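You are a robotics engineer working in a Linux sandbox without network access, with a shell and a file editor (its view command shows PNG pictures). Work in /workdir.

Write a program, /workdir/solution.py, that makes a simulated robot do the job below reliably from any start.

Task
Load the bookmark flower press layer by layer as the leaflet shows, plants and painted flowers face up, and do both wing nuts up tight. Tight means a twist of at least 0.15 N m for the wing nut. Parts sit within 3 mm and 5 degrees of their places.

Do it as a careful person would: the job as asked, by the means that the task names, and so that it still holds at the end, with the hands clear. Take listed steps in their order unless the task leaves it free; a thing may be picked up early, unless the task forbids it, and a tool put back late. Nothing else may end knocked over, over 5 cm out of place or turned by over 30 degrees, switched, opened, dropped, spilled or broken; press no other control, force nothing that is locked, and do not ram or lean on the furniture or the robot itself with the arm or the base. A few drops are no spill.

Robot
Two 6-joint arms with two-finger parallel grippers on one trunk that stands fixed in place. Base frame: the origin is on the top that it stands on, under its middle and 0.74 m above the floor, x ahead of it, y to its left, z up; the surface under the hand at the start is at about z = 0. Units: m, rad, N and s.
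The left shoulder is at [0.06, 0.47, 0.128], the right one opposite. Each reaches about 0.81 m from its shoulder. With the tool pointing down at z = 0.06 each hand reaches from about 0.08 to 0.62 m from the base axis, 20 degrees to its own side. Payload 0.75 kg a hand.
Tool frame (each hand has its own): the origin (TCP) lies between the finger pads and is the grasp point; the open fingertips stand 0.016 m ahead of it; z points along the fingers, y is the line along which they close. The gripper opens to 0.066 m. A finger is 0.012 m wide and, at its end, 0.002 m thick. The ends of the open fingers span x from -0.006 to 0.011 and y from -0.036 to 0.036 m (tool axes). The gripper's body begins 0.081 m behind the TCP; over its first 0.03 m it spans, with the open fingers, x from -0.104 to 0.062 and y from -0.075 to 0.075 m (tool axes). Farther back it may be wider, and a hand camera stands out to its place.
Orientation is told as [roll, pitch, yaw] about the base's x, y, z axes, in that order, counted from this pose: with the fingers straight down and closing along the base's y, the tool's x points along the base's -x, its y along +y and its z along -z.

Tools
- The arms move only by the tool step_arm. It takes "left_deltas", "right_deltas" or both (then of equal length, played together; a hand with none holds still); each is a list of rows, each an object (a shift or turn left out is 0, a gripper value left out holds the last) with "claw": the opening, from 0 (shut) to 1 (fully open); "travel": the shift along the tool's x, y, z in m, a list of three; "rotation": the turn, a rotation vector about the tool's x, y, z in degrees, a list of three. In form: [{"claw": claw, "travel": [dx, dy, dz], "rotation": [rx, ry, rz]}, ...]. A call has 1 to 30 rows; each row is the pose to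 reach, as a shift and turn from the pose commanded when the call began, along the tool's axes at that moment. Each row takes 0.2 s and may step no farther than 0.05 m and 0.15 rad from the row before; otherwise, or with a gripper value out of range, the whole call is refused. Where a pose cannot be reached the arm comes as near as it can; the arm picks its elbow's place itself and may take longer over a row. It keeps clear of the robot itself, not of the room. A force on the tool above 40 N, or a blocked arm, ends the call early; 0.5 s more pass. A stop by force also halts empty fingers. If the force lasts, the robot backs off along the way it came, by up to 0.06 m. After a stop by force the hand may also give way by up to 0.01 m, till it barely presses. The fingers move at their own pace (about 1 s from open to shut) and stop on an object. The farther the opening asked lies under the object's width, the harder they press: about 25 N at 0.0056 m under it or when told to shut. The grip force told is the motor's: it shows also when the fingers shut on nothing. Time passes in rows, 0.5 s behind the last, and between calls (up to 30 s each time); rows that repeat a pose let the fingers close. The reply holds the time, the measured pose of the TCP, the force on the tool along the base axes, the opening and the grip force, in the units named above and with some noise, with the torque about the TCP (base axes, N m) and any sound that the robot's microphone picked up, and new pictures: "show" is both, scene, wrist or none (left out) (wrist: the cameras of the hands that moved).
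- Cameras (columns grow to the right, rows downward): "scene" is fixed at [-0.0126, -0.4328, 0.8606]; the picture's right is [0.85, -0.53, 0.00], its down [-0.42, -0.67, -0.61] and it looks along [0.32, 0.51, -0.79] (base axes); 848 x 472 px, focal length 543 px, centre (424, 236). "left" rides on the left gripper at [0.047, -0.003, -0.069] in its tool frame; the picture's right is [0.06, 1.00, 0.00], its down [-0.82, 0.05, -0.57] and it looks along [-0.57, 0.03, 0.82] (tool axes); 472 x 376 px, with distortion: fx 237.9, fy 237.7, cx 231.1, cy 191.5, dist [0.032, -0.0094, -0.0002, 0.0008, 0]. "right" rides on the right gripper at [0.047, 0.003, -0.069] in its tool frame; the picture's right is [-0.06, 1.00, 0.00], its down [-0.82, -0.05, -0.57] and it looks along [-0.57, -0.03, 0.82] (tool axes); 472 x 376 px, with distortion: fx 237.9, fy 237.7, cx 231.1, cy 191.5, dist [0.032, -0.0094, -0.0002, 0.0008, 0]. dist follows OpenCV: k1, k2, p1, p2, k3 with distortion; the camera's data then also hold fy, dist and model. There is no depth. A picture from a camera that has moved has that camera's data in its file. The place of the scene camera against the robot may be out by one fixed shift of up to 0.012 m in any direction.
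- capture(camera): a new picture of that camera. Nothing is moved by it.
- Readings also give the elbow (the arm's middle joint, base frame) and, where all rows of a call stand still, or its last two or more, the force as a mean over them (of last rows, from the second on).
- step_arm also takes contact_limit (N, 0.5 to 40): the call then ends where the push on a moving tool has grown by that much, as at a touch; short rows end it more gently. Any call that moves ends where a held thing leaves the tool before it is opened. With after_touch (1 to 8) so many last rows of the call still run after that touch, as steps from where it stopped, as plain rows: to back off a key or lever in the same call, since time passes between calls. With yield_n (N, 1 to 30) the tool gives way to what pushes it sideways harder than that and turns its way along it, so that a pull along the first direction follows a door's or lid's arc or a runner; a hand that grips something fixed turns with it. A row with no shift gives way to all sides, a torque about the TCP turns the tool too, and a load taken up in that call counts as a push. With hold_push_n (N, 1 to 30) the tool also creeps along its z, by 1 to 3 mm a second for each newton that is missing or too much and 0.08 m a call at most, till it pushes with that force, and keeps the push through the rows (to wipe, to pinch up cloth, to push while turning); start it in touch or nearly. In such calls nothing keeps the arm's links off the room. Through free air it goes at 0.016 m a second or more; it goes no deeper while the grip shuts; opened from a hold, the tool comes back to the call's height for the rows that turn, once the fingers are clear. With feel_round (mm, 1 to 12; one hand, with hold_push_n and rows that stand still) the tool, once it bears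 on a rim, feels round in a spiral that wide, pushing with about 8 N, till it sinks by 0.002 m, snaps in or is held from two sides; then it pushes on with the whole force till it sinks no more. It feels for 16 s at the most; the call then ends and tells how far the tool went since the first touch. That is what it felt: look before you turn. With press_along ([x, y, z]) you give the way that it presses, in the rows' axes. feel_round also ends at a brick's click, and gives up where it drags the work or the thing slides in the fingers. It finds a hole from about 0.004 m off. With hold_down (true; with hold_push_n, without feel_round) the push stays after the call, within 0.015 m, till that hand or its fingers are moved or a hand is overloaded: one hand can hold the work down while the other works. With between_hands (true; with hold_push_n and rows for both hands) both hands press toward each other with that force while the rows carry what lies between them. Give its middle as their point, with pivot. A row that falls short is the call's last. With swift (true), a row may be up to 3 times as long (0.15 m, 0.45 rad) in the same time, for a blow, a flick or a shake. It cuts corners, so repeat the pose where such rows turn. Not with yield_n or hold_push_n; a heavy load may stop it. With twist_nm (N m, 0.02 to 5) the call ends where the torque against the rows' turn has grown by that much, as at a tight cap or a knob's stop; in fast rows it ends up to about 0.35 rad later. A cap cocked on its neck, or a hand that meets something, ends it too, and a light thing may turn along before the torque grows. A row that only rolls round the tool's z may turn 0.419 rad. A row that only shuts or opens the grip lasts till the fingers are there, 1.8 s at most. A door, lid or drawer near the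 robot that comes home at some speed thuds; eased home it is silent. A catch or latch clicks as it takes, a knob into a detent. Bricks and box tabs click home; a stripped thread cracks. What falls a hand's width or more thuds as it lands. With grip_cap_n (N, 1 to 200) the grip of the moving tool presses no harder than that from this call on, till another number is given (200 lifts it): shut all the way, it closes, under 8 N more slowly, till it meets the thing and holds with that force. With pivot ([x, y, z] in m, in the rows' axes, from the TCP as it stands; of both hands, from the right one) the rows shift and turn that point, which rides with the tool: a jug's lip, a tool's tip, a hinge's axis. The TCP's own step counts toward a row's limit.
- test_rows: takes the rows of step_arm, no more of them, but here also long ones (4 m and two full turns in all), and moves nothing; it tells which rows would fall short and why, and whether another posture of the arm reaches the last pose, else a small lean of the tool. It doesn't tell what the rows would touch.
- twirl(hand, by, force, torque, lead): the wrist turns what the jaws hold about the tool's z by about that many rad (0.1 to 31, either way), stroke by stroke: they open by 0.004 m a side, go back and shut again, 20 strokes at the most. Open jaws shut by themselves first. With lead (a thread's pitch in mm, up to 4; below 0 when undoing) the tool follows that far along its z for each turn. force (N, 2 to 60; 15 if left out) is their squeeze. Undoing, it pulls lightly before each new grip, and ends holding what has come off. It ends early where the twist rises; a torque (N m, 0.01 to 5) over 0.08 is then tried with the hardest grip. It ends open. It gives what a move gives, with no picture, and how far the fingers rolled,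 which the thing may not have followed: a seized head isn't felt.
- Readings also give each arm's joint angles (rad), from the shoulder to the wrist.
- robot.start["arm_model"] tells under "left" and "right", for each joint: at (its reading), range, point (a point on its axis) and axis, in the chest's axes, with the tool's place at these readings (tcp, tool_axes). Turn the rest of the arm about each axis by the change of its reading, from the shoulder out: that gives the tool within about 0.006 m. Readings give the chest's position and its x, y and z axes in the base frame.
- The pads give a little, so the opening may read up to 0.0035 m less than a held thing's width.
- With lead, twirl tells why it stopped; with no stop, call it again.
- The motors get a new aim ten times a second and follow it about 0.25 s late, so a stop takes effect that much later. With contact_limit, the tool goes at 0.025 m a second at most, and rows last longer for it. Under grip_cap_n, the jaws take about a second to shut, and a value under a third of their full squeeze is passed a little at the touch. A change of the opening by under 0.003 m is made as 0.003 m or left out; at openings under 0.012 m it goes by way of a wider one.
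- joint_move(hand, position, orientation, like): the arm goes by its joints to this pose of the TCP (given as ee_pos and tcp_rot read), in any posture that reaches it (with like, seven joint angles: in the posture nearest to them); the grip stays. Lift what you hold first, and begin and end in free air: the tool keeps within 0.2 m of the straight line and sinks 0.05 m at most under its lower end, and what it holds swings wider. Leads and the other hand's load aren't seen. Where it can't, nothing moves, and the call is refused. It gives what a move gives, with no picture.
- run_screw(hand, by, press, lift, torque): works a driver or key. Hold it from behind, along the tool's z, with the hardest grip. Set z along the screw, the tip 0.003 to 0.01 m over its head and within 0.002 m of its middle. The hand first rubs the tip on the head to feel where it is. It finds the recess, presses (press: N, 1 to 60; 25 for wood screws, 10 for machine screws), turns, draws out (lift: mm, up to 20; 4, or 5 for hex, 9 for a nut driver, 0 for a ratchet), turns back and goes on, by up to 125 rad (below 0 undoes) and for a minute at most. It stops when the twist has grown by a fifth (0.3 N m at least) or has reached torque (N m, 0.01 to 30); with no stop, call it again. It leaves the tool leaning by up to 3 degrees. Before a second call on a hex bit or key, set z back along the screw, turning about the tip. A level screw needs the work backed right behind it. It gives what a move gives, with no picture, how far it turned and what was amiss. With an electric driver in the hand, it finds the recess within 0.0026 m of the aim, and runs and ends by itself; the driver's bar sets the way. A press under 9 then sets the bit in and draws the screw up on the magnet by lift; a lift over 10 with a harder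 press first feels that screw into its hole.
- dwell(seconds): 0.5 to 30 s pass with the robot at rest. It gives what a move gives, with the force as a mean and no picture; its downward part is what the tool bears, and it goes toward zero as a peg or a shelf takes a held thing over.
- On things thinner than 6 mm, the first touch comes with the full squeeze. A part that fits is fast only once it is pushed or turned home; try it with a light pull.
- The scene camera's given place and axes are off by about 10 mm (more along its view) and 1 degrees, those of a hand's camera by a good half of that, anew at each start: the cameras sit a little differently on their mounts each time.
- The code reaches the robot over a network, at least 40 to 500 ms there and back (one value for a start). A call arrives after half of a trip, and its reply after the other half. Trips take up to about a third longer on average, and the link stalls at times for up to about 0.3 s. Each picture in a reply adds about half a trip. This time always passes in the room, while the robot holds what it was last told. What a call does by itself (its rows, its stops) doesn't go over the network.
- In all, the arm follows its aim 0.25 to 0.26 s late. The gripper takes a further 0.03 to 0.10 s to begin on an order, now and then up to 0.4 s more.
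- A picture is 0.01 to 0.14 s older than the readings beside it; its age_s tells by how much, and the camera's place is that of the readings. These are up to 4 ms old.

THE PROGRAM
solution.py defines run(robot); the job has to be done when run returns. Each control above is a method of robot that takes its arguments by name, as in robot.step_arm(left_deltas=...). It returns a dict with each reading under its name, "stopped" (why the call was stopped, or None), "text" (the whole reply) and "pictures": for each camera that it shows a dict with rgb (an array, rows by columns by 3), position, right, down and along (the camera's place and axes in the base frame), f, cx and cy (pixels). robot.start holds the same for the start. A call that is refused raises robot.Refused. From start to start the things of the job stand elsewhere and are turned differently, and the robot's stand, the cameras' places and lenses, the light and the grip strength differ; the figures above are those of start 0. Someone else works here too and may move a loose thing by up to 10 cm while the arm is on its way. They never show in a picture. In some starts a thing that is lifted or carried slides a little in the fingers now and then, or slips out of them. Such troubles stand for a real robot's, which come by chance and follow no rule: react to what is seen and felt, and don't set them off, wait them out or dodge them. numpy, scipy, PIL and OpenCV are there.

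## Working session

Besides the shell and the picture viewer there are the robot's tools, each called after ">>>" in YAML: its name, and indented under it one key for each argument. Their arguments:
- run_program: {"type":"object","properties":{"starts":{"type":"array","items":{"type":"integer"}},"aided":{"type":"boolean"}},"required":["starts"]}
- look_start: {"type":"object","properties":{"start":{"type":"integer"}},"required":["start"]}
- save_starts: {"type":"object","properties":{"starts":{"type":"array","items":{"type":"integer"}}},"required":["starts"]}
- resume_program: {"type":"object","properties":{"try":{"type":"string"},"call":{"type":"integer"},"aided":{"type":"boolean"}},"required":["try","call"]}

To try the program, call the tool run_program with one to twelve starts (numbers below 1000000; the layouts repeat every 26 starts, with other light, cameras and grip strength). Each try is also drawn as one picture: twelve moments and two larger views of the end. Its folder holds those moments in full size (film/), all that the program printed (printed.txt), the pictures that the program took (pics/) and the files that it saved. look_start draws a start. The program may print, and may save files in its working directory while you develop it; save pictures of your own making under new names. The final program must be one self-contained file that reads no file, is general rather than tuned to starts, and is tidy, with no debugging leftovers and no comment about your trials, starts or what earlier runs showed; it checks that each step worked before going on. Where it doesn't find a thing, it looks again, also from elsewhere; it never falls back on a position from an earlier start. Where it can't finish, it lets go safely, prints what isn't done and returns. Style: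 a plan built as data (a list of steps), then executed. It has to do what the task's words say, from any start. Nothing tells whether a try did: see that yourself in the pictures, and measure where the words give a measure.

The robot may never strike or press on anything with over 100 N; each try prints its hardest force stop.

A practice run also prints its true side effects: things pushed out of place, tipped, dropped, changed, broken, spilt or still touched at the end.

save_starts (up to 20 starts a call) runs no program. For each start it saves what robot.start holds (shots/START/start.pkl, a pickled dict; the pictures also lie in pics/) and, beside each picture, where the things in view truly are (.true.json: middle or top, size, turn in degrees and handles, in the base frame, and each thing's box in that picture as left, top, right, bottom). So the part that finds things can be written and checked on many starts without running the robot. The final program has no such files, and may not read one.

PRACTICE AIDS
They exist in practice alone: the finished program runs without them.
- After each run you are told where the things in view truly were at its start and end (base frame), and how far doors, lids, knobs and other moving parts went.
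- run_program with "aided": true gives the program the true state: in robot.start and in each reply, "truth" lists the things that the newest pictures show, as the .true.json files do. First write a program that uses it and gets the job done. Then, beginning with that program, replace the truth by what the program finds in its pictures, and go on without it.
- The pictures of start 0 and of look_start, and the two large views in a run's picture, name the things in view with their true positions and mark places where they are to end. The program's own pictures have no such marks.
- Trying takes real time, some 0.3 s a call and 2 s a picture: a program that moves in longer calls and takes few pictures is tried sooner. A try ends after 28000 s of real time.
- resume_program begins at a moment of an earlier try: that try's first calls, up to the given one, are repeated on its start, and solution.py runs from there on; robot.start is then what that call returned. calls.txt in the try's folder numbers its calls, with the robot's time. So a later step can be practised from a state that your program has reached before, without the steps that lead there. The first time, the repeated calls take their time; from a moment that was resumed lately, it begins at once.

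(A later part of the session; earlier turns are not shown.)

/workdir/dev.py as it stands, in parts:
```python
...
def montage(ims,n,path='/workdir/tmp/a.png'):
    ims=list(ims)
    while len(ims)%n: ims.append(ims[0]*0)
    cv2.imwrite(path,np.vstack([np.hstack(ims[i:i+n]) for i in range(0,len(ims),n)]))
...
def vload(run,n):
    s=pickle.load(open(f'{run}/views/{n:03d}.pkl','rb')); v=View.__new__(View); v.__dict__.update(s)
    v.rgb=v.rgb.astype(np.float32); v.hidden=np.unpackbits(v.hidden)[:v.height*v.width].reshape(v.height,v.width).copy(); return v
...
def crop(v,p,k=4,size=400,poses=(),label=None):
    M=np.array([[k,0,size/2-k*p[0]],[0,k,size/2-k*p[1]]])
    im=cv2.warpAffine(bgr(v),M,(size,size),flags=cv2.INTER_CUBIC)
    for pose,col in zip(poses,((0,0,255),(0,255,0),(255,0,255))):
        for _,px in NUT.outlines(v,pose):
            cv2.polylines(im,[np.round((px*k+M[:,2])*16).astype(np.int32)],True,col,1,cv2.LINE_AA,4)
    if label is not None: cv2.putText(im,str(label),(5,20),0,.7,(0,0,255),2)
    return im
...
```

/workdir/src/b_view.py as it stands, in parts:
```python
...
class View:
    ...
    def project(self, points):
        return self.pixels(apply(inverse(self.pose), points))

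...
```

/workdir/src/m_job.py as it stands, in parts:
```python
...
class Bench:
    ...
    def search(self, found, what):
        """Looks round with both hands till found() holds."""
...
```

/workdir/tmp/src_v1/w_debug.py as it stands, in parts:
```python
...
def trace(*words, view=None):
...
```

>>> run_program:
  starts: [10,17,12,1,14,2,21,3,4,15,20,24]
  aided: true

```text
start 10: the program ran to its end; ended at 799 s after 420 calls; force stops 0; side effects: none; picture: runs/021_start10/film.png
truly, at the start (base frame, m): corrugated card middle [0.275, 0.24, 0.019], turned -90.0 degrees; pansy sheet middle [0.37, -0.27, 0.019], turned -90.0 degrees; pink blotter middle [0.465, 0.24, 0.019], turned -90.0 degrees; corrugated card middle [0.465, -0.27, 0.019], turned -90.0 degrees; fern sheet middle [0.37, 0.24, 0.019], turned -90.0 degrees; pink blotter middle [0.275, -0.27, 0.019], turned -90.0 degrees; painted top board middle [0.47, -0.015, 0.014], turned -90.0 degrees; washer middle [0.26, 0.01, 0.018], turned -90.0 degrees; washer middle [0.26, -0.04, 0.018], turned -90.0 degrees; wing nut middle [0.216, 0.067, 0.015], turned -175.0 degrees; wing nut middle [0.275, -0.081, 0.015], turned -151.0 degrees; press base middle [0.36, -0.015, 0.038], turned -90.0 degrees; blue project board middle [0.375, -0.015, 0.009], turned -90.0 degrees; leaflet middle [0.635, -0.015, 0.133], turned -90.0 degrees
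truly, at the end (base frame, m): corrugated card middle [0.355, -0.008, 0.025], turned -92.0 degrees; pansy sheet middle [0.356, -0.008, 0.029], turned -92.0 degrees; pink blotter middle [0.357, -0.01, 0.033], turned -92.0 degrees; painted top board middle [0.356, -0.009, 0.052], turned -92.0 degrees; washer middle [0.353, -0.092, 0.06], turned -47.0 degrees; washer middle [0.367, -0.08, 0.059], turned 108.0 degrees; wing nut middle [0.218, 0.067, 0.015], turned -175.0 degrees; wing nut middle [0.276, -0.08, 0.015], turned -151.0 degrees; pink t-shirt middle [0.311, -0.557, 0.032], its own corners (two of the hem, then the upper outer ends) [[0.21, -0.584, 0.002], [0.298, -0.598, 0.001], [0.384, -0.629, 0.003], [0.273, -0.463, 0.001]], the middle of its top edge [0.407, -0.523, 0.009], 23% lying open; coloured pencil middle [0.631, 0.461, 0.09], turned -160.0 degrees; coloured pencil middle [0.663, 0.447, 0.084], turned -70.0 degrees; coloured pencil middle [0.647, 0.491, 0.073], turned 110.0 degrees; press base middle [0.356, -0.009, 0.038], turned -92.0 degrees; pencil pot middle [0.655, 0.47, 0.05], turned -90.0 degrees; blue project board middle [0.375, -0.015, 0.009], turned -90.0 degrees; coloured pencil middle [0.677, 0.478, 0.078], turned 20.0 degrees
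pansy sheet: the right arm stopped: stopped in row 6 (right hand): the held thing left the tool; the commanded pose is now the measured one
washer: the right arm stopped: stopped in row 5 (right hand): the held thing left the tool; the commanded pose is now the measured one
washer: the right arm stopped: stopped in row 2 (right hand): the held thing left the tool; the commanded pose is now the measured one
washer: the fingers did not close on the part
washer: no washer is to be seen
washer: the fingers did not close on the part
washer: the fingers did not close on the part
washer: the fingers did not close on the part
washer: the fingers did not close on the part
washer: the fingers did not close on the part
washer: the fingers did not close on the part
Stopped, since the washer did not go into its place. Not done: lay washer, fasten wing nut, fasten wing nut, fasten wing nut

start 17: the program ran to its end; ended at 1461 s after 633 calls; force stops 0; side effects: none; picture: runs/021_start17/film.png
truly, at the start (base frame, m): corrugated card middle [0.275, 0.24, 0.019], turned -90.0 degrees; pansy sheet middle [0.37, -0.27, 0.019], turned -90.0 degrees; pink blotter middle [0.465, 0.24, 0.019], turned -90.0 degrees; corrugated card middle [0.465, -0.27, 0.019], turned -90.0 degrees; fern sheet middle [0.37, 0.24, 0.019], turned -90.0 degrees; pink blotter middle [0.275, -0.27, 0.019], turned -90.0 degrees; painted top board middle [0.47, -0.015, 0.014], turned -90.0 degrees; washer middle [0.26, 0.01, 0.018], turned -90.0 degrees; washer middle [0.26, -0.04, 0.018], turned -90.0 degrees; wing nut middle [0.283, 0.059, 0.015], turned -50.0 degrees; wing nut middle [0.205, -0.174, 0.007], turned -46.0 degrees; press base middle [0.36, -0.015, 0.038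], turned -90.0 degrees; blue project board middle [0.375, -0.015, 0.009], turned -90.0 degrees; leaflet middle [0.635, -0.015, 0.133], turned -90.0 degrees
truly, at the end (base frame, m): corrugated card middle [0.361, -0.013, 0.025], turned -91.0 degrees; pansy sheet middle [0.362, -0.012, 0.029], turned -91.0 degrees; corrugated card middle [0.362, -0.013, 0.037], turned -91.0 degrees; fern sheet middle [0.363, -0.013, 0.041], turned -90.0 degrees; pink blotter middle [0.362, -0.012, 0.033], turned -91.0 degrees; painted top board middle [0.363, -0.013, 0.053], turned -91.0 degrees; washer middle [0.364, 0.071, 0.059], turned -138.0 degrees; washer middle [0.362, -0.096, 0.059], turned -48.0 degrees; wing nut middle [0.361, -0.096, 0.069], turned -31.0 degrees; wing nut middle [0.363, 0.07, 0.069], turned -1.0 degrees; pink t-shirt middle [0.311, -0.557, 0.032], its own corners (two of the hem, then the upper outer ends) [[0.21, -0.584, 0.002], [0.298, -0.598, 0.001], [0.384, -0.629, 0.003], [0.273, -0.463, 0.001]], the middle of its top edge [0.407, -0.523, 0.009], 23% lying open; coloured pencil middle [0.631, 0.461, 0.09], turned -160.0 degrees; coloured pencil middle [0.663, 0.447, 0.084], turned -70.0 degrees; coloured pencil middle [0.647, 0.491, 0.073], turned 110.0 degrees; press base middle [0.362, -0.013, 0.038], turned -91.0 degrees; pencil pot middle [0.655, 0.47, 0.05], turned -90.0 degrees
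The right wing nut is tight with 0.40 N m.
wing nut: the wing nut is not to be made out
wing nut: the wing nut does not come to stand upright
The left wing nut is tight with 0.39 N m.
The right wing nut is tight with 0.44 N m.

start 12: the program ran to its end; ended at 1203 s after 571 calls; force stops 0; side effects: none; picture: runs/021_start12/film.png
truly, at the start (base frame, m): corrugated card middle [0.275, 0.24, 0.019], turned -90.0 degrees; pansy sheet middle [0.37, -0.27, 0.019], turned -90.0 degrees; pink blotter middle [0.465, 0.24, 0.019], turned -90.0 degrees; corrugated card middle [0.465, -0.27, 0.019], turned -90.0 degrees; fern sheet middle [0.37, 0.24, 0.019], turned -90.0 degrees; pink blotter middle [0.275, -0.27, 0.019], turned -90.0 degrees; painted top board middle [0.47, -0.015, 0.014], turned -90.0 degrees; washer middle [0.26, 0.01, 0.018], turned -90.0 degrees; washer middle [0.26, -0.04, 0.018], turned -90.0 degrees; wing nut middle [0.213, 0.017, 0.011], turned -1.0 degrees; wing nut middle [0.218, -0.19, 0.015], turned 86.0 degrees; press base middle [0.36, -0.015, 0.038], turned -90.0 degrees; blue project board middle [0.375, -0.015, 0.009], turned -90.0 degrees; leaflet middle [0.635, -0.015, 0.133], turned -90.0 degrees; coloured pencil middle [0.663, 0.447, 0.084], turned -70.0 degrees; pencil pot middle [0.655, 0.47, 0.05], turned -90.0 degrees
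truly, at the end (base frame, m): corrugated card middle [0.371, -0.012, 0.025], turned -92.0 degrees; pansy sheet middle [0.372, -0.01, 0.029], turned -92.0 degrees; corrugated card middle [0.371, -0.011, 0.037], turned -92.0 degrees; fern sheet middle [0.371, -0.012, 0.041], turned -92.0 degrees; pink blotter middle [0.371, -0.012, 0.033], turned -92.0 degrees; painted top board middle [0.371, -0.012, 0.053], turned -92.0 degrees; washer middle [0.374, 0.071, 0.059], turned -139.0 degrees; washer middle [0.368, -0.095, 0.059], turned -45.0 degrees; wing nut middle [0.374, 0.071, 0.069], turned 39.0 degrees; wing nut middle [0.368, -0.095, 0.069], turned -36.0 degrees; pink t-shirt middle [0.311, -0.557, 0.032], its own corners (two of the hem, then the upper outer ends) [[0.21, -0.584, 0.002], [0.298, -0.598, 0.001], [0.384, -0.629, 0.003], [0.273, -0.463, 0.001]], the middle of its top edge [0.407, -0.523, 0.009], 23% lying open; coloured pencil middle [0.631, 0.461, 0.09], turned -160.0 degrees; coloured pencil middle [0.663, 0.447, 0.084], turned -70.0 degrees; coloured pencil middle [0.647, 0.491, 0.073], turned 110.0 degrees; press base middle [0.371, -0.012, 0.038], turned -92.0 degrees; pencil pot middle [0.655, 0.47, 0.05], turned -90.0 degrees
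The right wing nut is tight with 0.54 N m.
wing nut: the part in the fingers is not to be made out
The left wing nut is tight with 0.50 N m.
The right wing nut is tight with 0.47 N m.

start 1: the program ran to its end; ended at 1242 s after 603 calls; force stops 0; side effects: none; picture: runs/021_start1/film.png
truly, at the start (base frame, m): corrugated card middle [0.275, 0.24, 0.019], turned -90.0 degrees; pansy sheet middle [0.37, -0.27, 0.019], turned -90.0 degrees; pink blotter middle [0.465, 0.24, 0.019], turned -90.0 degrees; corrugated card middle [0.465, -0.27, 0.019], turned -90.0 degrees; fern sheet middle [0.37, 0.24, 0.019], turned -90.0 degrees; pink blotter middle [0.275, -0.27, 0.019], turned -90.0 degrees; painted top board middle [0.47, -0.015, 0.014], turned -90.0 degrees; washer middle [0.26, 0.01, 0.018], turned -90.0 degrees; washer middle [0.26, -0.04, 0.018], turned -90.0 degrees; wing nut middle [0.207, 0.109, 0.009], turned -148.0 degrees; wing nut middle [0.215, -0.049, 0.015], turned -152.0 degrees; press base middle [0.36, -0.015, 0.038], turned -90.0 degrees; blue project board middle [0.375, -0.015, 0.009], turned -90.0 degrees; coloured pencil middle [0.631, 0.461, 0.09], turned -160.0 degrees; coloured pencil middle [0.663, 0.447, 0.084], turned -70.0 degrees; leaflet middle [0.635, -0.015, 0.133], turned -90.0 degrees
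truly, at the end (base frame, m): corrugated card middle [0.363, -0.013, 0.025], turned -90.0 degrees; pansy sheet middle [0.362, -0.013, 0.029], turned -90.0 degrees; pink blotter middle [0.362, -0.013, 0.045], turned -90.0 degrees; corrugated card middle [0.363, -0.013, 0.037], turned -90.0 degrees; fern sheet middle [0.363, -0.014, 0.041], turned -90.0 degrees; pink blotter middle [0.363, -0.013, 0.033], turned -90.0 degrees; painted top board middle [0.363, -0.013, 0.053], turned -90.0 degrees; washer middle [0.363, 0.069, 0.059], turned -137.0 degrees; washer middle [0.363, -0.097, 0.059], turned -63.0 degrees; wing nut middle [0.363, 0.069, 0.069], turned 164.0 degrees; wing nut middle [0.363, -0.097, 0.069], turned 147.0 degrees; pink t-shirt middle [0.311, -0.557, 0.032], its own corners (two of the hem, then the upper outer ends) [[0.209, -0.584, 0.002], [0.298, -0.599, 0.001], [0.384, -0.629, 0.003], [0.273, -0.464, 0.001]], the middle of its top edge [0.407, -0.523, 0.009], 23% lying open; coloured pencil middle [0.631, 0.461, 0.09], turned -160.0 degrees; coloured pencil middle [0.663, 0.447, 0.084], turned -70.0 degrees; coloured pencil middle [0.648, 0.49, 0.073], turned 110.0 degrees; press base middle [0.363, -0.014, 0.038], turned -90.0 degrees
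The right wing nut is tight with 0.46 N m.
wing nut: there is no free spot for the wing nut
wing nut: the left arm stopped: stopped in row 7 (left hand): the held thing left the tool; the commanded pose is now the measured one
The left wing nut is tight with 0.47 N m.
The right wing nut is tight with 0.53 N m.

start 14: the program ran to its end; ended at 1519 s after 627 calls; force stops 0; side effects: none; picture: runs/021_start14/film.png
truly, at the start (base frame, m): corrugated card middle [0.275, 0.34, 0.019], turned -90.0 degrees; pansy sheet middle [0.37, -0.17, 0.019], turned -90.0 degrees; pink blotter middle [0.465, 0.34, 0.019], turned -90.0 degrees; corrugated card middle [0.465, -0.17, 0.019], turned -90.0 degrees; fern sheet middle [0.37, 0.34, 0.019], turned -90.0 degrees; pink blotter middle [0.275, -0.17, 0.019], turned -90.0 degrees; painted top board middle [0.47, 0.085, 0.014], turned -90.0 degrees; washer middle [0.26, 0.11, 0.018], turned -90.0 degrees; washer middle [0.26, 0.06, 0.018], turned -90.0 degrees; wing nut middle [0.217, 0.101, 0.015], turned -177.0 degrees; wing nut middle [0.229, -0.044, 0.015], turned -118.0 degrees; pink t-shirt middle [0.311, -0.457, 0.032], its own corners (two of the hem, then the upper outer ends) [[0.209, -0.484, 0.002], [0.298, -0.499, 0.001], [0.384, -0.529, 0.003], [0.273, -0.364, 0.001]], the middle of its top edge [0.407, -0.423, 0.009], 23% lying open; coloured pencil middle [0.631, 0.561, 0.09], turned -160.0 degrees; coloured pencil middle [0.663, 0.547, 0.084], turned -70.0 degrees; coloured pencil middle [0.648, 0.59, 0.073], turned 110.0 degrees; pencil pot middle [0.655, 0.57, 0.05], turned -90.0 degrees
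truly, at the end (base frame, m): corrugated card middle [0.361, 0.085, 0.025], turned -93.0 degrees; pansy sheet middle [0.361, 0.085, 0.029], turned -93.0 degrees; pink blotter middle [0.36, 0.085, 0.033], turned -93.0 degrees; corrugated card middle [0.361, 0.086, 0.037], turned -93.0 degrees; fern sheet middle [0.361, 0.085, 0.041], turned -93.0 degrees; pink blotter middle [0.362, 0.086, 0.045], turned -92.0 degrees; painted top board middle [0.362, 0.085, 0.053], turned -92.0 degrees; washer middle [0.365, 0.168, 0.059], turned -138.0 degrees; washer middle [0.358, 0.002, 0.059], turned -140.0 degrees; wing nut middle [0.364, 0.168, 0.069], turned -5.0 degrees; wing nut middle [0.358, 0.002, 0.069], turned -50.0 degrees; pink t-shirt middle [0.311, -0.457, 0.032], its own corners (two of the hem, then the upper outer ends) [[0.209, -0.484, 0.002], [0.298, -0.499, 0.001], [0.384, -0.529, 0.003], [0.273, -0.364, 0.001]], the middle of its top edge [0.407, -0.423, 0.009], 23% lying open; coloured pencil middle [0.631, 0.561, 0.09], turned -160.0 degrees; coloured pencil middle [0.663, 0.547, 0.084], turned -70.0 degrees; coloured pencil middle [0.648, 0.59, 0.073], turned 110.0 degrees; press base middle [0.361, 0.085, 0.038], turned -92.0 degrees
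The right wing nut is tight with 0.45 N m.
wing nut: the fingers do not get down round the part
wing nut: the fingers do not get down round the part
The left wing nut is tight with 0.39 N m.
The right wing nut is tight with 0.67 N m.

start 2: the program ran to its end; ended at 1194 s after 550 calls; force stops 0; side effects: none; picture: runs/021_start2/film.png
truly, at the start (base frame, m): corrugated card middle [0.275, 0.24, 0.019], turned -90.0 degrees; pansy sheet middle [0.37, -0.27, 0.019], turned -90.0 degrees; pink blotter middle [0.465, 0.24, 0.019], turned -90.0 degrees; corrugated card middle [0.465, -0.27, 0.019], turned -90.0 degrees; fern sheet middle [0.37, 0.24, 0.019], turned -90.0 degrees; pink blotter middle [0.275, -0.27, 0.019], turned -90.0 degrees; painted top board middle [0.441, -0.06, 0.014], turned 94.0 degrees; washer middle [0.26, 0.01, 0.018], turned -90.0 degrees; washer middle [0.26, -0.04, 0.018], turned -90.0 degrees; wing nut middle [0.232, 0.047, 0.015], turned -11.0 degrees; wing nut middle [0.21, -0.062, 0.007], turned 136.0 degrees; press base middle [0.36, -0.015, 0.038], turned -90.0 degrees; blue project board middle [0.375, -0.015, 0.009], turned -90.0 degrees; leaflet middle [0.635, -0.015, 0.133], turned -90.0 degrees; coloured pencil middle [0.631, 0.461, 0.09], turned -160.0 degrees; coloured pencil middle [0.663, 0.447, 0.084], turned -70.0 degrees
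truly, at the end (base frame, m): corrugated card middle [0.355, -0.016, 0.025], turned -92.0 degrees; pansy sheet middle [0.355, -0.017, 0.029], turned -92.0 degrees; corrugated card middle [0.355, -0.018, 0.037], turned -92.0 degrees; fern sheet middle [0.355, -0.017, 0.041], turned -92.0 degrees; pink blotter middle [0.354, -0.019, 0.033], turned -92.0 degrees; painted top board middle [0.355, -0.017, 0.053], turned 88.0 degrees; washer middle [0.358, 0.066, 0.059], turned -136.0 degrees; washer middle [0.352, -0.1, 0.059], turned -50.0 degrees; wing nut middle [0.352, -0.1, 0.069], turned 148.0 degrees; wing nut middle [0.358, 0.066, 0.069], turned -151.0 degrees; pink t-shirt middle [0.311, -0.557, 0.032], its own corners (two of the hem, then the upper outer ends) [[0.209, -0.584, 0.002], [0.298, -0.599, 0.001], [0.384, -0.629, 0.003], [0.273, -0.464, 0.001]], the middle of its top edge [0.407, -0.523, 0.009], 23% lying open; coloured pencil middle [0.631, 0.461, 0.09], turned -160.0 degrees; coloured pencil middle [0.663, 0.447, 0.084], turned -70.0 degrees; coloured pencil middle [0.648, 0.49, 0.073], turned 110.0 degrees; press base middle [0.355, -0.017, 0.038], turned -92.0 degrees; pencil pot middle [0.655, 0.47, 0.05], turned -90.0 degrees
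The right wing nut is tight with 0.38 N m.
The left wing nut is tight with 0.43 N m.
The right wing nut is tight with 0.43 N m.

start 21: the program ran to its end; ended at 884 s after 473 calls; force stops 0; side effects: none; picture: runs/021_start21/film.png
truly, at the start (base frame, m): corrugated card middle [0.275, 0.24, 0.019], turned -90.0 degrees; pansy sheet middle [0.37, -0.27, 0.019], turned -90.0 degrees; pink blotter middle [0.465, 0.24, 0.019], turned -90.0 degrees; corrugated card middle [0.465, -0.27, 0.019], turned -90.0 degrees; fern sheet middle [0.37, 0.24, 0.019], turned -90.0 degrees; pink blotter middle [0.275, -0.27, 0.019], turned -90.0 degrees; painted top board middle [0.458, -0.056, 0.014], turned -85.0 degrees; washer middle [0.26, 0.01, 0.018], turned -90.0 degrees; washer middle [0.26, -0.04, 0.018], turned -90.0 degrees; wing nut middle [0.205, 0.016, 0.009], turned 132.0 degrees; wing nut middle [0.202, -0.157, 0.009], turned 83.0 degrees; press base middle [0.36, -0.015, 0.038], turned -90.0 degrees; blue project board middle [0.375, -0.015, 0.009], turned -90.0 degrees; leaflet middle [0.635, -0.015, 0.133], turned -90.0 degrees
truly, at the end (base frame, m): corrugated card middle [0.364, -0.015, 0.025], turned -91.0 degrees; pansy sheet middle [0.365, -0.015, 0.029], turned -91.0 degrees; corrugated card middle [0.365, -0.014, 0.037], turned -91.0 degrees; fern sheet middle [0.365, -0.015, 0.041], turned -91.0 degrees; pink blotter middle [0.365, -0.015, 0.033], turned -91.0 degrees; painted top board middle [0.366, -0.016, 0.053], turned -91.0 degrees; washer middle [0.366, 0.068, 0.059], turned -137.0 degrees; washer middle [0.364, -0.098, 0.059], turned -47.0 degrees; wing nut middle [0.366, 0.068, 0.069], turned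 -147.0 degrees; wing nut middle [0.363, -0.098, 0.069], turned 150.0 degrees; pink t-shirt middle [0.311, -0.557, 0.032], its own corners (two of the hem, then the upper outer ends) [[0.209, -0.584, 0.002], [0.298, -0.599, 0.001], [0.384, -0.629, 0.003], [0.273, -0.464, 0.001]], the middle of its top edge [0.407, -0.523, 0.009], 23% lying open; press base middle [0.365, -0.015, 0.038], turned -91.0 degrees; pencil pot middle [0.655, 0.47, 0.05], turned -90.0 degrees; blue project board middle [0.375, -0.015, 0.009], turned -90.0 degrees
The right wing nut is tight with 0.39 N m.
The left wing nut is tight with 0.53 N m.
The right wing nut is tight with 0.41 N m.

start 3: the program ran to its end; ended at 1257 s after 550 calls; force stops 0; side effects: none; picture: runs/021_start3/film.png
truly, at the start (base frame, m): corrugated card middle [0.275, 0.24, 0.019], turned -90.0 degrees; pansy sheet middle [0.37, -0.27, 0.019], turned -90.0 degrees; pink blotter middle [0.465, 0.24, 0.019], turned -90.0 degrees; corrugated card middle [0.465, -0.27, 0.019], turned -90.0 degrees; fern sheet middle [0.37, 0.24, 0.019], turned -90.0 degrees; pink blotter middle [0.275, -0.27, 0.019], turned -90.0 degrees; painted top board middle [0.47, -0.015, 0.014], turned -90.0 degrees; washer middle [0.26, 0.01, 0.018], turned -90.0 degrees; washer middle [0.26, -0.04, 0.018], turned -90.0 degrees; wing nut middle [0.222, 0.057, 0.013], turned 99.0 degrees; wing nut middle [0.222, -0.113, 0.015], turned -17.0 degrees; press base middle [0.36, -0.015, 0.038], turned -90.0 degrees; blue project board middle [0.375, -0.015, 0.009], turned -90.0 degrees; leaflet middle [0.635, -0.015, 0.133], turned -90.0 degrees
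truly, at the end (base frame, m): pansy sheet middle [0.367, -0.014, 0.029], turned -91.0 degrees; corrugated card middle [0.368, -0.013, 0.037], turned -91.0 degrees; fern sheet middle [0.367, -0.014, 0.041], turned -91.0 degrees; pink blotter middle [0.367, -0.013, 0.033], turned -91.0 degrees; painted top board middle [0.367, -0.014, 0.053], turned -91.0 degrees; washer middle [0.369, 0.07, 0.059], turned -137.0 degrees; washer middle [0.367, -0.096, 0.059], turned -47.0 degrees; wing nut middle [0.368, 0.07, 0.069], turned 163.0 degrees; wing nut middle [0.366, -0.096, 0.069], turned 96.0 degrees; pink t-shirt middle [0.311, -0.557, 0.032], its own corners (two of the hem, then the upper outer ends) [[0.209, -0.584, 0.002], [0.298, -0.599, 0.001], [0.384, -0.629, 0.003], [0.273, -0.464, 0.001]], the middle of its top edge [0.407, -0.523, 0.009], 23% lying open; coloured pencil middle [0.631, 0.461, 0.09], turned -160.0 degrees; coloured pencil middle [0.663, 0.447, 0.084], turned -70.0 degrees; coloured pencil middle [0.648, 0.49, 0.073], turned 110.0 degrees; press base middle [0.367, -0.013, 0.038], turned -91.0 degrees; pencil pot middle [0.655, 0.47, 0.05], turned -90.0 degrees; blue project board middle [0.375, -0.015, 0.009], turned -90.0 degrees
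The right wing nut is tight with 0.45 N m.
The left wing nut is tight with 0.41 N m.
The right wing nut is tight with 0.43 N m.

start 4: the program ran to its end; ended at 1262 s after 599 calls; force stops 0; side effects: none; picture: runs/021_start4/film.png
truly, at the start (base frame, m): corrugated card middle [0.275, 0.24, 0.019], turned -90.0 degrees; pansy sheet middle [0.37, -0.27, 0.019], turned -90.0 degrees; pink blotter middle [0.465, 0.24, 0.019], turned -90.0 degrees; corrugated card middle [0.465, -0.27, 0.019], turned -90.0 degrees; fern sheet middle [0.37, 0.24, 0.019], turned -90.0 degrees; pink blotter middle [0.275, -0.27, 0.019], turned -90.0 degrees; painted top board middle [0.47, -0.015, 0.014], turned -90.0 degrees; washer middle [0.26, 0.01, 0.018], turned -90.0 degrees; washer middle [0.26, -0.04, 0.018], turned -90.0 degrees; wing nut middle [0.2, 0.102, 0.007], turned -43.0 degrees; wing nut middle [0.212, -0.144, 0.007], turned 116.0 degrees; press base middle [0.36, -0.015, 0.038], turned -90.0 degrees; blue project board middle [0.375, -0.015, 0.009], turned -90.0 degrees; coloured pencil middle [0.631, 0.461, 0.09], turned -160.0 degrees; leaflet middle [0.637, -0.012, 0.133], turned -90.0 degrees; coloured pencil middle [0.663, 0.447, 0.084], turned -70.0 degrees
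truly, at the end (base frame, m): corrugated card middle [0.359, -0.011, 0.025], turned -90.0 degrees; pansy sheet middle [0.361, -0.012, 0.029], turned -91.0 degrees; corrugated card middle [0.36, -0.011, 0.037], turned -90.0 degrees; fern sheet middle [0.361, -0.012, 0.041], turned -90.0 degrees; pink blotter middle [0.36, -0.012, 0.033], turned -91.0 degrees; painted top board middle [0.361, -0.013, 0.053], turned -90.0 degrees; washer middle [0.361, 0.07, 0.059], turned -136.0 degrees; washer middle [0.36, -0.095, 0.059], turned -47.0 degrees; wing nut middle [0.361, 0.071, 0.069], turned -2.0 degrees; wing nut middle [0.36, -0.095, 0.069], turned -23.0 degrees; pink t-shirt middle [0.311, -0.557, 0.032], its own corners (two of the hem, then the upper outer ends) [[0.21, -0.584, 0.002], [0.298, -0.598, 0.001], [0.384, -0.629, 0.003], [0.273, -0.463, 0.001]], the middle of its top edge [0.407, -0.523, 0.009], 23% lying open; coloured pencil middle [0.631, 0.461, 0.09], turned -160.0 degrees; coloured pencil middle [0.663, 0.447, 0.084], turned -70.0 degrees; press base middle [0.36, -0.012, 0.038], turned -90.0 degrees; pencil pot middle [0.655, 0.47, 0.05], turned -90.0 degrees; blue project board middle [0.375, -0.015, 0.009], turned -90.0 degrees
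wing nut: the right arm stopped: stopped in row 3 (right hand): the held thing left the tool; the commanded pose is now the measured one
The right wing nut is tight with 0.46 N m.
wing nut: the left arm stopped: stopped in row 3 (left hand): the held thing left the tool; the commanded pose is now the measured one
The left wing nut is tight with 0.44 N m.
The right wing nut is tight with 0.38 N m.

start 15: the program ran to its end; ended at 1171 s after 616 calls; force stops 0; side effects: none; picture: runs/021_start15/film.png
truly, at the start (base frame, m): corrugated card middle [0.275, 0.24, 0.019], turned -90.0 degrees; pansy sheet middle [0.37, -0.27, 0.019], turned -90.0 degrees; pink blotter middle [0.465, 0.24, 0.019], turned -90.0 degrees; corrugated card middle [0.465, -0.27, 0.019], turned -90.0 degrees; fern sheet middle [0.37, 0.24, 0.019], turned -90.0 degrees; pink blotter middle [0.275, -0.27, 0.019], turned -90.0 degrees; painted top board middle [0.47, -0.015, 0.014], turned -90.0 degrees; washer middle [0.26, 0.01, 0.018], turned -90.0 degrees; washer middle [0.26, -0.04, 0.018], turned -90.0 degrees; wing nut middle [0.209, 0.033, 0.011], turned -2.0 degrees; wing nut middle [0.281, -0.134, 0.015], turned -55.0 degrees; press base middle [0.36, -0.015, 0.038], turned -90.0 degrees; blue project board middle [0.375, -0.015, 0.009], turned -90.0 degrees; coloured pencil middle [0.631, 0.461, 0.09], turned -160.0 degrees; leaflet middle [0.635, -0.015, 0.133], turned -90.0 degrees; coloured pencil middle [0.663, 0.447, 0.084], turned -70.0 degrees
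truly, at the end (base frame, m): corrugated card middle [0.354, -0.015, 0.025], turned -94.0 degrees; pansy sheet middle [0.354, -0.015, 0.029], turned -94.0 degrees; pink blotter middle [0.354, -0.016, 0.045], turned -93.0 degrees; corrugated card middle [0.355, -0.016, 0.037], turned -94.0 degrees; fern sheet middle [0.355, -0.015, 0.041], turned -94.0 degrees; pink blotter middle [0.354, -0.015, 0.033], turned -94.0 degrees; painted top board middle [0.355, -0.016, 0.053], turned -94.0 degrees; washer middle [0.36, 0.068, 0.059], turned -139.0 degrees; washer middle [0.349, -0.098, 0.059], turned -46.0 degrees; wing nut middle [0.36, 0.067, 0.069], turned -4.0 degrees; wing nut middle [0.349, -0.098, 0.069], turned 156.0 degrees; pink t-shirt middle [0.311, -0.557, 0.032], its own corners (two of the hem, then the upper outer ends) [[0.21, -0.584, 0.002], [0.298, -0.598, 0.001], [0.384, -0.629, 0.003], [0.273, -0.463, 0.001]], the middle of its top edge [0.407, -0.523, 0.009], 23% lying open; coloured pencil middle [0.663, 0.447, 0.084], turned -70.0 degrees; press base middle [0.354, -0.015, 0.038], turned -94.0 degrees; pencil pot middle [0.655, 0.47, 0.05], turned -90.0 degrees; blue project board middle [0.375, -0.015, 0.009], turned -90.0 degrees
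top board: the press is not where it was
The right wing nut is tight with 0.42 N m.
wing nut: the left arm stopped: stopped in row 2 (left hand): the held thing left the tool; the commanded pose is now the measured one
The left wing nut is tight with 0.45 N m.
wing nut: the right arm stopped: stopped in row 2 (right hand): the held thing left the tool; the commanded pose is now the measured one
The right wing nut is tight with 0.45 N m.

start 20: the program ran to its end; ended at 1285 s after 624 calls; force stops 0; side effects: none; picture: runs/021_start20/film.png
truly, at the start (base frame, m): corrugated card middle [0.275, 0.29, 0.019], turned -90.0 degrees; pansy sheet middle [0.37, -0.22, 0.019], turned -90.0 degrees; pink blotter middle [0.465, 0.29, 0.019], turned -90.0 degrees; corrugated card middle [0.465, -0.22, 0.019], turned -90.0 degrees; fern sheet middle [0.37, 0.29, 0.019], turned -90.0 degrees; pink blotter middle [0.275, -0.22, 0.019], turned -90.0 degrees; painted top board middle [0.47, 0.035, 0.014], turned -90.0 degrees; washer middle [0.26, 0.06, 0.018], turned -90.0 degrees; washer middle [0.26, 0.01, 0.018], turned -90.0 degrees; wing nut middle [0.298, 0.161, 0.015], turned 136.0 degrees; wing nut middle [0.211, -0.069, 0.011], turned -9.0 degrees; press base middle [0.36, 0.035, 0.038], turned -90.0 degrees; blue project board middle [0.375, 0.035, 0.009], turned -90.0 degrees; leaflet middle [0.635, 0.065, 0.133], turned -90.0 degrees; coloured pencil middle [0.631, 0.511, 0.09], turned -160.0 degrees; coloured pencil middle [0.663, 0.497, 0.084], turned -70.0 degrees
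truly, at the end (base frame, m): corrugated card middle [0.363, 0.037, 0.025], turned -94.0 degrees; pansy sheet middle [0.364, 0.038, 0.029], turned -93.0 degrees; corrugated card middle [0.363, 0.037, 0.037], turned -93.0 degrees; fern sheet middle [0.363, 0.038, 0.041], turned -93.0 degrees; pink blotter middle [0.363, 0.038, 0.033], turned -93.0 degrees; painted top board middle [0.363, 0.038, 0.053], turned -93.0 degrees; washer middle [0.368, 0.121, 0.059], turned -138.0 degrees; washer middle [0.358, -0.045, 0.059], turned -47.0 degrees; wing nut middle [0.368, 0.12, 0.069], turned 178.0 degrees; wing nut middle [0.358, -0.045, 0.069], turned -49.0 degrees; pink t-shirt middle [0.311, -0.507, 0.032], its own corners (two of the hem, then the upper outer ends) [[0.21, -0.534, 0.002], [0.298, -0.548, 0.001], [0.384, -0.579, 0.003], [0.273, -0.413, 0.001]], the middle of its top edge [0.407, -0.473, 0.009], 23% lying open; press base middle [0.363, 0.037, 0.038], turned -94.0 degrees; pencil pot middle [0.655, 0.52, 0.05], turned -90.0 degrees; blue project board middle [0.375, 0.035, 0.009], turned -90.0 degrees
wing nut: the right arm stopped: stopped in row 1 (right hand): the held thing left the tool; the commanded pose is now the measured one
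The right wing nut is tight with 0.48 N m.
The left wing nut is tight with 0.43 N m.
The right wing nut is tight with 0.49 N m.

start 24: the program ran to its end; ended at 1514 s after 727 calls; force stops 0; side effects: none; picture: runs/021_start24/film.png
truly, at the start (base frame, m): corrugated card middle [0.275, 0.24, 0.019], turned -90.0 degrees; pansy sheet middle [0.37, -0.27, 0.019], turned -90.0 degrees; pink blotter middle [0.465, 0.24, 0.019], turned -90.0 degrees; corrugated card middle [0.465, -0.27, 0.019], turned -90.0 degrees; fern sheet middle [0.37, 0.24, 0.019], turned -90.0 degrees; pink blotter middle [0.275, -0.27, 0.019], turned -90.0 degrees; painted top board middle [0.47, -0.015, 0.014], turned -90.0 degrees; washer middle [0.26, 0.01, 0.018], turned -90.0 degrees; washer middle [0.26, -0.04, 0.018], turned -90.0 degrees; wing nut middle [0.208, 0.087, 0.007], turned 46.0 degrees; wing nut middle [0.264, -0.138, 0.015], turned -132.0 degrees; press base middle [0.36, -0.015, 0.038], turned -90.0 degrees; blue project board middle [0.375, -0.015, 0.009], turned -90.0 degrees; coloured pencil middle [0.663, 0.447, 0.084], turned -70.0 degrees; leaflet middle [0.635, -0.015, 0.133], turned -90.0 degrees; pencil pot middle [0.655, 0.47, 0.05], turned -90.0 degrees
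truly, at the end (base frame, m): corrugated card middle [0.356, -0.009, 0.025], turned -90.0 degrees; pansy sheet middle [0.357, -0.009, 0.029], turned -90.0 degrees; corrugated card middle [0.357, -0.011, 0.037], turned -90.0 degrees; fern sheet middle [0.356, -0.01, 0.041], turned -90.0 degrees; pink blotter middle [0.358, -0.008, 0.033], turned -90.0 degrees; painted top board middle [0.357, -0.01, 0.053], turned -91.0 degrees; washer middle [0.358, 0.073, 0.059], turned -152.0 degrees; washer middle [0.356, -0.093, 0.059], turned -44.0 degrees; wing nut middle [0.357, 0.073, 0.069], turned 42.0 degrees; wing nut middle [0.356, -0.093, 0.069], turned 136.0 degrees; pink t-shirt middle [0.311, -0.557, 0.032], its own corners (two of the hem, then the upper outer ends) [[0.209, -0.584, 0.002], [0.298, -0.599, 0.001], [0.384, -0.629, 0.003], [0.273, -0.464, 0.001]], the middle of its top edge [0.407, -0.523, 0.009], 23% lying open; coloured pencil middle [0.631, 0.461, 0.09], turned -160.0 degrees; coloured pencil middle [0.663, 0.447, 0.084], turned -70.0 degrees; press base middle [0.357, -0.01, 0.038], turned -90.0 degrees; pencil pot middle [0.655, 0.47, 0.05], turned -90.0 degrees; blue project board middle [0.375, -0.015, 0.009], turned -90.0 degrees
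card: the right arm stopped: stopped in row 6 (right hand): the held thing left the tool; the commanded pose is now the measured one
fern sheet: the press is not where it was
fern sheet: the left arm stopped: stopped in row 4 (left hand): the held thing left the tool; the commanded pose is now the measured one
fern sheet: the press is not where it was
The right wing nut is tight with 0.52 N m.
wing nut: the left arm stopped: stopped in row 4 (left hand): the held thing left the tool; the commanded pose is now the measured one
wing nut: there is no free spot for the wing nut
The left wing nut is tight with 0.49 N m.
The right wing nut is tight with 0.39 N m.
```

```bash
cd /workdir; grep -h "NOTE" runs/021*/trace.txt | cut -d' ' -f3- | sed 's/row [0-9]*/row N/g' | cut -c1-170 | sort | uniq -c | sort -rn | head -20; sed -n "/=== STEP ('lay', 'washer', -1)/,\$p" runs/021_start10/trace.txt | grep -v "TRUTH [cpflgb]" | grep -v "TRUTH wing" | grep -v " look " | cut -c1-180 | head -90
```

```text
     46 NOTE step_arm stopped in row N (right hand): the torque grew by the amount asked; the commanded pose is now the measured one ['stopped in row N (right hand): the torque g
     22 NOTE step_arm stopped in row N (left hand): the torque grew by the amount asked; the commanded pose is now the measured one ['stopped in row N (left hand): the torque gre
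      7 NOTE step_arm stopped in row N (right hand): the held thing left the tool; the commanded pose is now the measured one ['stopped in row N (right hand): the held thing left
      5 NOTE step_arm stopped in row N (left hand): the held thing left the tool; the commanded pose is now the measured one ['stopped in row N (left hand): the held thing left t
c221 t357 === STEP ('lay', 'washer', -1)
c222 t362 noted [('washer', [-115.0, 25.0, 19.0]), ('washer', [-115.0, -25.0, 19.0])]
c223 t364 grasp washer right [-115.2  -25.    19. ] 0.0024534810779783737 held [ 3.  0. 11.] cost 0.00
c224 t365 settle 1 worst 0.58
c228 t369 settle 3 worst 0.75
c229 t371 gripped 0.019 off [ 0.2  0.9  0.5 15.  -1.2 -1.1]
c230 t372 held [-0.   1.1  0.1  1.  19.4 -0. ] 0.96
c231 t376 held [  0.1  -0.1   0.6  -0.3 -53.3   0.1] 0.80
c231 t376 press [-15.9   2.2] 0.91 [-15.9   2.2] 90.07 0.56 [0.8 0.2 9.3]
c233 t379 held [-0.2 -0.   0.2 -0.7 17.7  0.1] 0.92
c236 t382 settle 3 worst 0.98
c237 t0 held [ 0.   0.2 -0.1  6.7 12.7  0. ] 0.98
c240 t387 NOTE step_arm stopped in row 5 (right hand): the held thing left the tool; the commanded pose is now the measured one ['stopped in row 5 (right hand): the held thing left
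c240 t387 TROUBLE the right arm stopped: stopped in row 5 (right hand): the held thing left the tool; the commanded pose is now the measured one
c240 t387    TRUTH washer [0.26, 0.01, 0.018] -90.0 0 
c240 t387    TRUTH washer [0.357, -0.093, 0.068] 39.0 88 
c245 t395 press [-15.8   1.7] 0.91 [-16.1   1.9] 89.93 0.76 [0.2 0.2 1.9]
c245 t395 noted []
c245 t395 in place? [ 0.759 -0.392  0.   ] 0.19 True
c246 t399 settle 0 worst 0.76
c247 t402 pushed home [0.2 0.6 2.9 4.4 2.3 5.9] [-0.2  0.7  5. ]
c249 t404 in place? [ 0.  -0.9 -0. ] 0.25 True
c250 t407 noted [('washer', [-115.0, 25.0, 19.0])]
c251 t412 noted [('washer', [-115.0, 25.0, 19.0])]
c252 t414 grasp washer right [-115.2   25.    19. ] -0.0007269092472524687 held [ 3.  0. 11.] cost 0.00
c252 t414 settle 0 worst 0.95
c259 t422 settle 6 worst 1.11
c260 t423 gripped 0.019 off [ 0.4 -0.3  1.9  0.9 -0.1  0.3]
c261 t425 held [-0.3 -0.2 -0.2  2.6  0.2  0. ] 0.92
c262 t428 held [-0.1 -0.1 -0.1 -5.  24.6  0. ] 0.90
c262 t428 press [-15.7   1.8] 0.86 [-16.    2.5] 90.00 0.69 [0.8 0.2 9.3]
c264 t431 held [ 0.1  0.   0.   0.  26.6 -0. ] 0.96
c266 t434 NOTE step_arm stopped in row 2 (right hand): the held thing left the tool; the commanded pose is now the measured one ['stopped in row 2 (right hand): the held thing left
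c266 t434 TROUBLE the right arm stopped: stopped in row 2 (right hand): the held thing left the tool; the commanded pose is now the measured one
c266 t434    TRUTH washer [0.362, -0.096, 0.067] -73.0 65 
c266 t434    TRUTH washer [0.357, -0.092, 0.071] 43.0 89 
c271 t442 press [-16.4   2.8] 0.82 [-16.3   3.9] 89.67 0.35 [0.3 0.4 3.3]
c272 t446 press [-16.3   2.8] 0.87 [-16.5   2.1] 89.73 0.57 [0.2 0.2 2.5]
c272 t446 noted [('washer', [-26.0, -71.0, 60.0])]
c272 t446 in place? [ 1.  -0.7  0. ] 0.29 True
c274 t451 settle 1 worst 0.35
c275 t453 pushed home [-0.5 -0.4  3.  -0.5  0.5  2. ] [0.1 0.6 4.3]
c277 t456 in place? [0.7 1.  0. ] 0.35 True
c278 t459 noted [('washer', [-26.0, -72.0, 60.0])]
c279 t461 grasp washer right [-25.7 -71.6  60. ] 0.008158497863056466 held [ 3.  -0.  14.8] cost 8.35
c280 t462 settle 1 worst 0.46
c287 t470 settle 6 worst 1.76
c288 t472 gripped 0.0 off [ 1.7 -1.4  2.3 12.5  3.2 -4.9]
c288 t472 TROUBLE the fingers did not close on the part
c288 t472    TRUTH washer [0.361, -0.09, 0.061] -66.0 0 
c288 t472    TRUTH washer [0.352, -0.081, 0.059] 130.0 180 
c292 t480 press [-15.3   7.7] 0.82 [-15.1   6.6] 90.26 0.58 [0.2 0.2 2.7]
c292 t480 noted [('washer', [-14.0, -76.0, 60.0]), ('washer', [-24.0, -66.0, 60.0])]
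c292 t480 in place? [ 0.321  0.415 -0.   ] 1.00 True
c292 t480 in place? [ 0.321  0.415 -0.   ] 1.00 True
c292 t480 press [-15.2   7.7] 1.00 [-14.9   7.1] 90.33 0.95 [0.2 0.2 2.7]
c292 t480    TRUTH washer [0.361, -0.091, 0.06] -63.0 7 
c292 t480    TRUTH washer [0.352, -0.081, 0.059] 130.0 180 
c292 t480 STATE 8 saved at call 292
c292 t480 === STEP ('lay', 'washer', 1)
c293 t487 noted []
c294 t490 noted []
c295 t495 noted []
c298 t503 noted []
c299 t508 noted []
c301 t511 noted []
c302 t516 noted []
c304 t524 noted []
c305 t528 noted []
c307 t533 noted []
c308 t538 noted []
c310 t545 noted []
c311 t548 noted []
c313 t556 noted []
c314 t560 noted []
c316 t564 noted []
c316 t564 TROUBLE no washer is to be seen
c316 t564    TRUTH washer [0.361, -0.091, 0.06] -63.0 7 
c316 t564    TRUTH washer [0.352, -0.081, 0.059] 130.0 180 
c319 t570 press [-15.2   7.7] 1.00 [-14.8   7.5] 90.08 0.74 [0.3 0.2 3.3]
c319 t570 noted [('washer', [162.0, -187.0, 19.0]), ('washer', [-23.0, -66.0, 60.0])]
c319 t570 in place? [-0.029  0.156  0.   ] 0.21 True
c321 t575 settle 1 worst 0.64
c322 t578 pushed home [-0.   0.1  1.9 -0.1  1.2 -0.4] [ 0.9 -1.   4.9]
c324 t581 in place? [-0.243  0.493 -0.   ] 0.25 True
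c326 t588 noted [('washer', [-23.0, -66.0, 60.0])]
c327 t592 grasp washer right [-23.5 -66.   60. ] -0.055221083898341156 held [ 3.2  0.  16.6] cost 8.90
c328 t593 settle 1 worst 0.54
c329 t594 settle 0 worst 0.76
c330 t596 gripped 0.0006 off [-1.2  2.6  0.6 -3.3 -2.4 11.8]
```

```bash
cd /workdir; sed -n '/^c237 /,/^c292 /p' runs/021_start10/trace.txt | grep " look " | awk '{printf "%s:%s ", $1,$3}'; echo; grep -E "^c(23[6-9]|240|26[4-6]) " runs/021_start10/joints.txt | cut -c1-230; python - <<'E'
import re
from dev import *
ns=[int(re.search(r' v(\d+) ',l).group(1)) for l in open('runs/021_start10/trace.txt') if ' look ' in l and int(l.split()[0][1:]) in (237,245,249,264,272,277,279,292)]
print(ns)
ims=[]
for n in ns:
    v=vload('runs/021_start10',n)
    ims.append(crop(v,v.project(np.array([-.016,-.080,.062])),3,440,label=n))
montage(ims,4)
E
```

```text
c237:v77 c245:v78 c246:v79 c249:v80 c250:v81 c251:v82 c252:v83 c261:v84 c262:v85 c264:v86 c271:v87 c272:v88 c273:v89 c277:v90 c278:v91 c279:v92 c292:v93 
c236 r n2 daim   -0.5  -24.7   12.9    1.0    1.0   10.3 | dq    0.4   -0.5    1.8   -0.5    6.2    8.1 | lag   -0.4  -31.6   -1.2    3.7   -2.1   -3.3 | sag   -0.0  -16.4  -11.8    3.2    4.1   -1.1 | gap 18.6 F [10.1 12.5 -0.8]
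c238 r n5 daim    0.4   45.3   -8.9   -0.5    6.2    0.3 | dq    0.7   12.3   -0.6    2.1    2.2    2.1 | lag   -0.7    1.4   -9.6    1.0    1.9   -5.0 | sag   -0.0  -16.4  -10.1    3.2    4.1   -3.0 | gap 18.6 F [-2.3 -3.4  5.7]
c239 r n5 daim    0.7    4.8   -0.6    2.1    2.2    2.1 | dq   -0.7    4.7   -7.2    1.7    7.3   -1.4 | lag    0.7    1.4   -2.9    1.5   -3.2   -1.6 | sag   -0.0  -14.1  -10.1    3.2    4.1   -3.0 | gap 18.6 F [-7.5 -9.8  6.7]
c240 r n5 daim   -0.7    7.9   -7.2    1.7    7.3   -1.4 | dq   -1.2   18.0  -10.1    1.6   10.0   -0.1 | lag    1.1   -8.8   -0.0    1.5   -6.0   -2.9 | sag   -0.0  -12.7  -10.1    3.2    4.1   -3.0 | gap 6.6 F [-3.8 -4.2 -0.8]
c264 r n7 daim   -3.1   46.9   75.5    2.8 -100.4    0.3 | dq    0.8   18.8   77.6   -1.7 -110.3    7.6 | lag    0.8   -7.9    6.1    1.4   -5.0    0.7 | sag    1.6  -21.1   -5.3   -0.3   -2.7    3.3 | gap 19.0 F [1.4 2.5 6.5]
c265 r n2 daim    0.8    8.6   -1.4   -1.7    2.6   -8.0 | dq    0.3    0.3    0.8   -0.3   -3.4   -3.4 | lag    1.3    0.3    3.8    0.0    1.0   -3.8 | sag    1.6  -20.6   -2.8   -0.3   -2.4    0.7 | gap 19.0 F [ 1.7  1.9 11. ]
c266 r n2 daim    0.3    2.7    4.8   -0.3   -3.4    4.3 | dq    1.6   10.0    3.8    2.4    1.9   -1.1 | lag   -0.1   -7.0    4.7   -2.7   -4.3    1.6 | sag    1.6  -20.6   -2.8   -0.3   -2.4    0.5 | gap 5.6 F [-1.   0.5  3. ]
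[77, 78, 80, 86, 88, 90, 92, 93]
```

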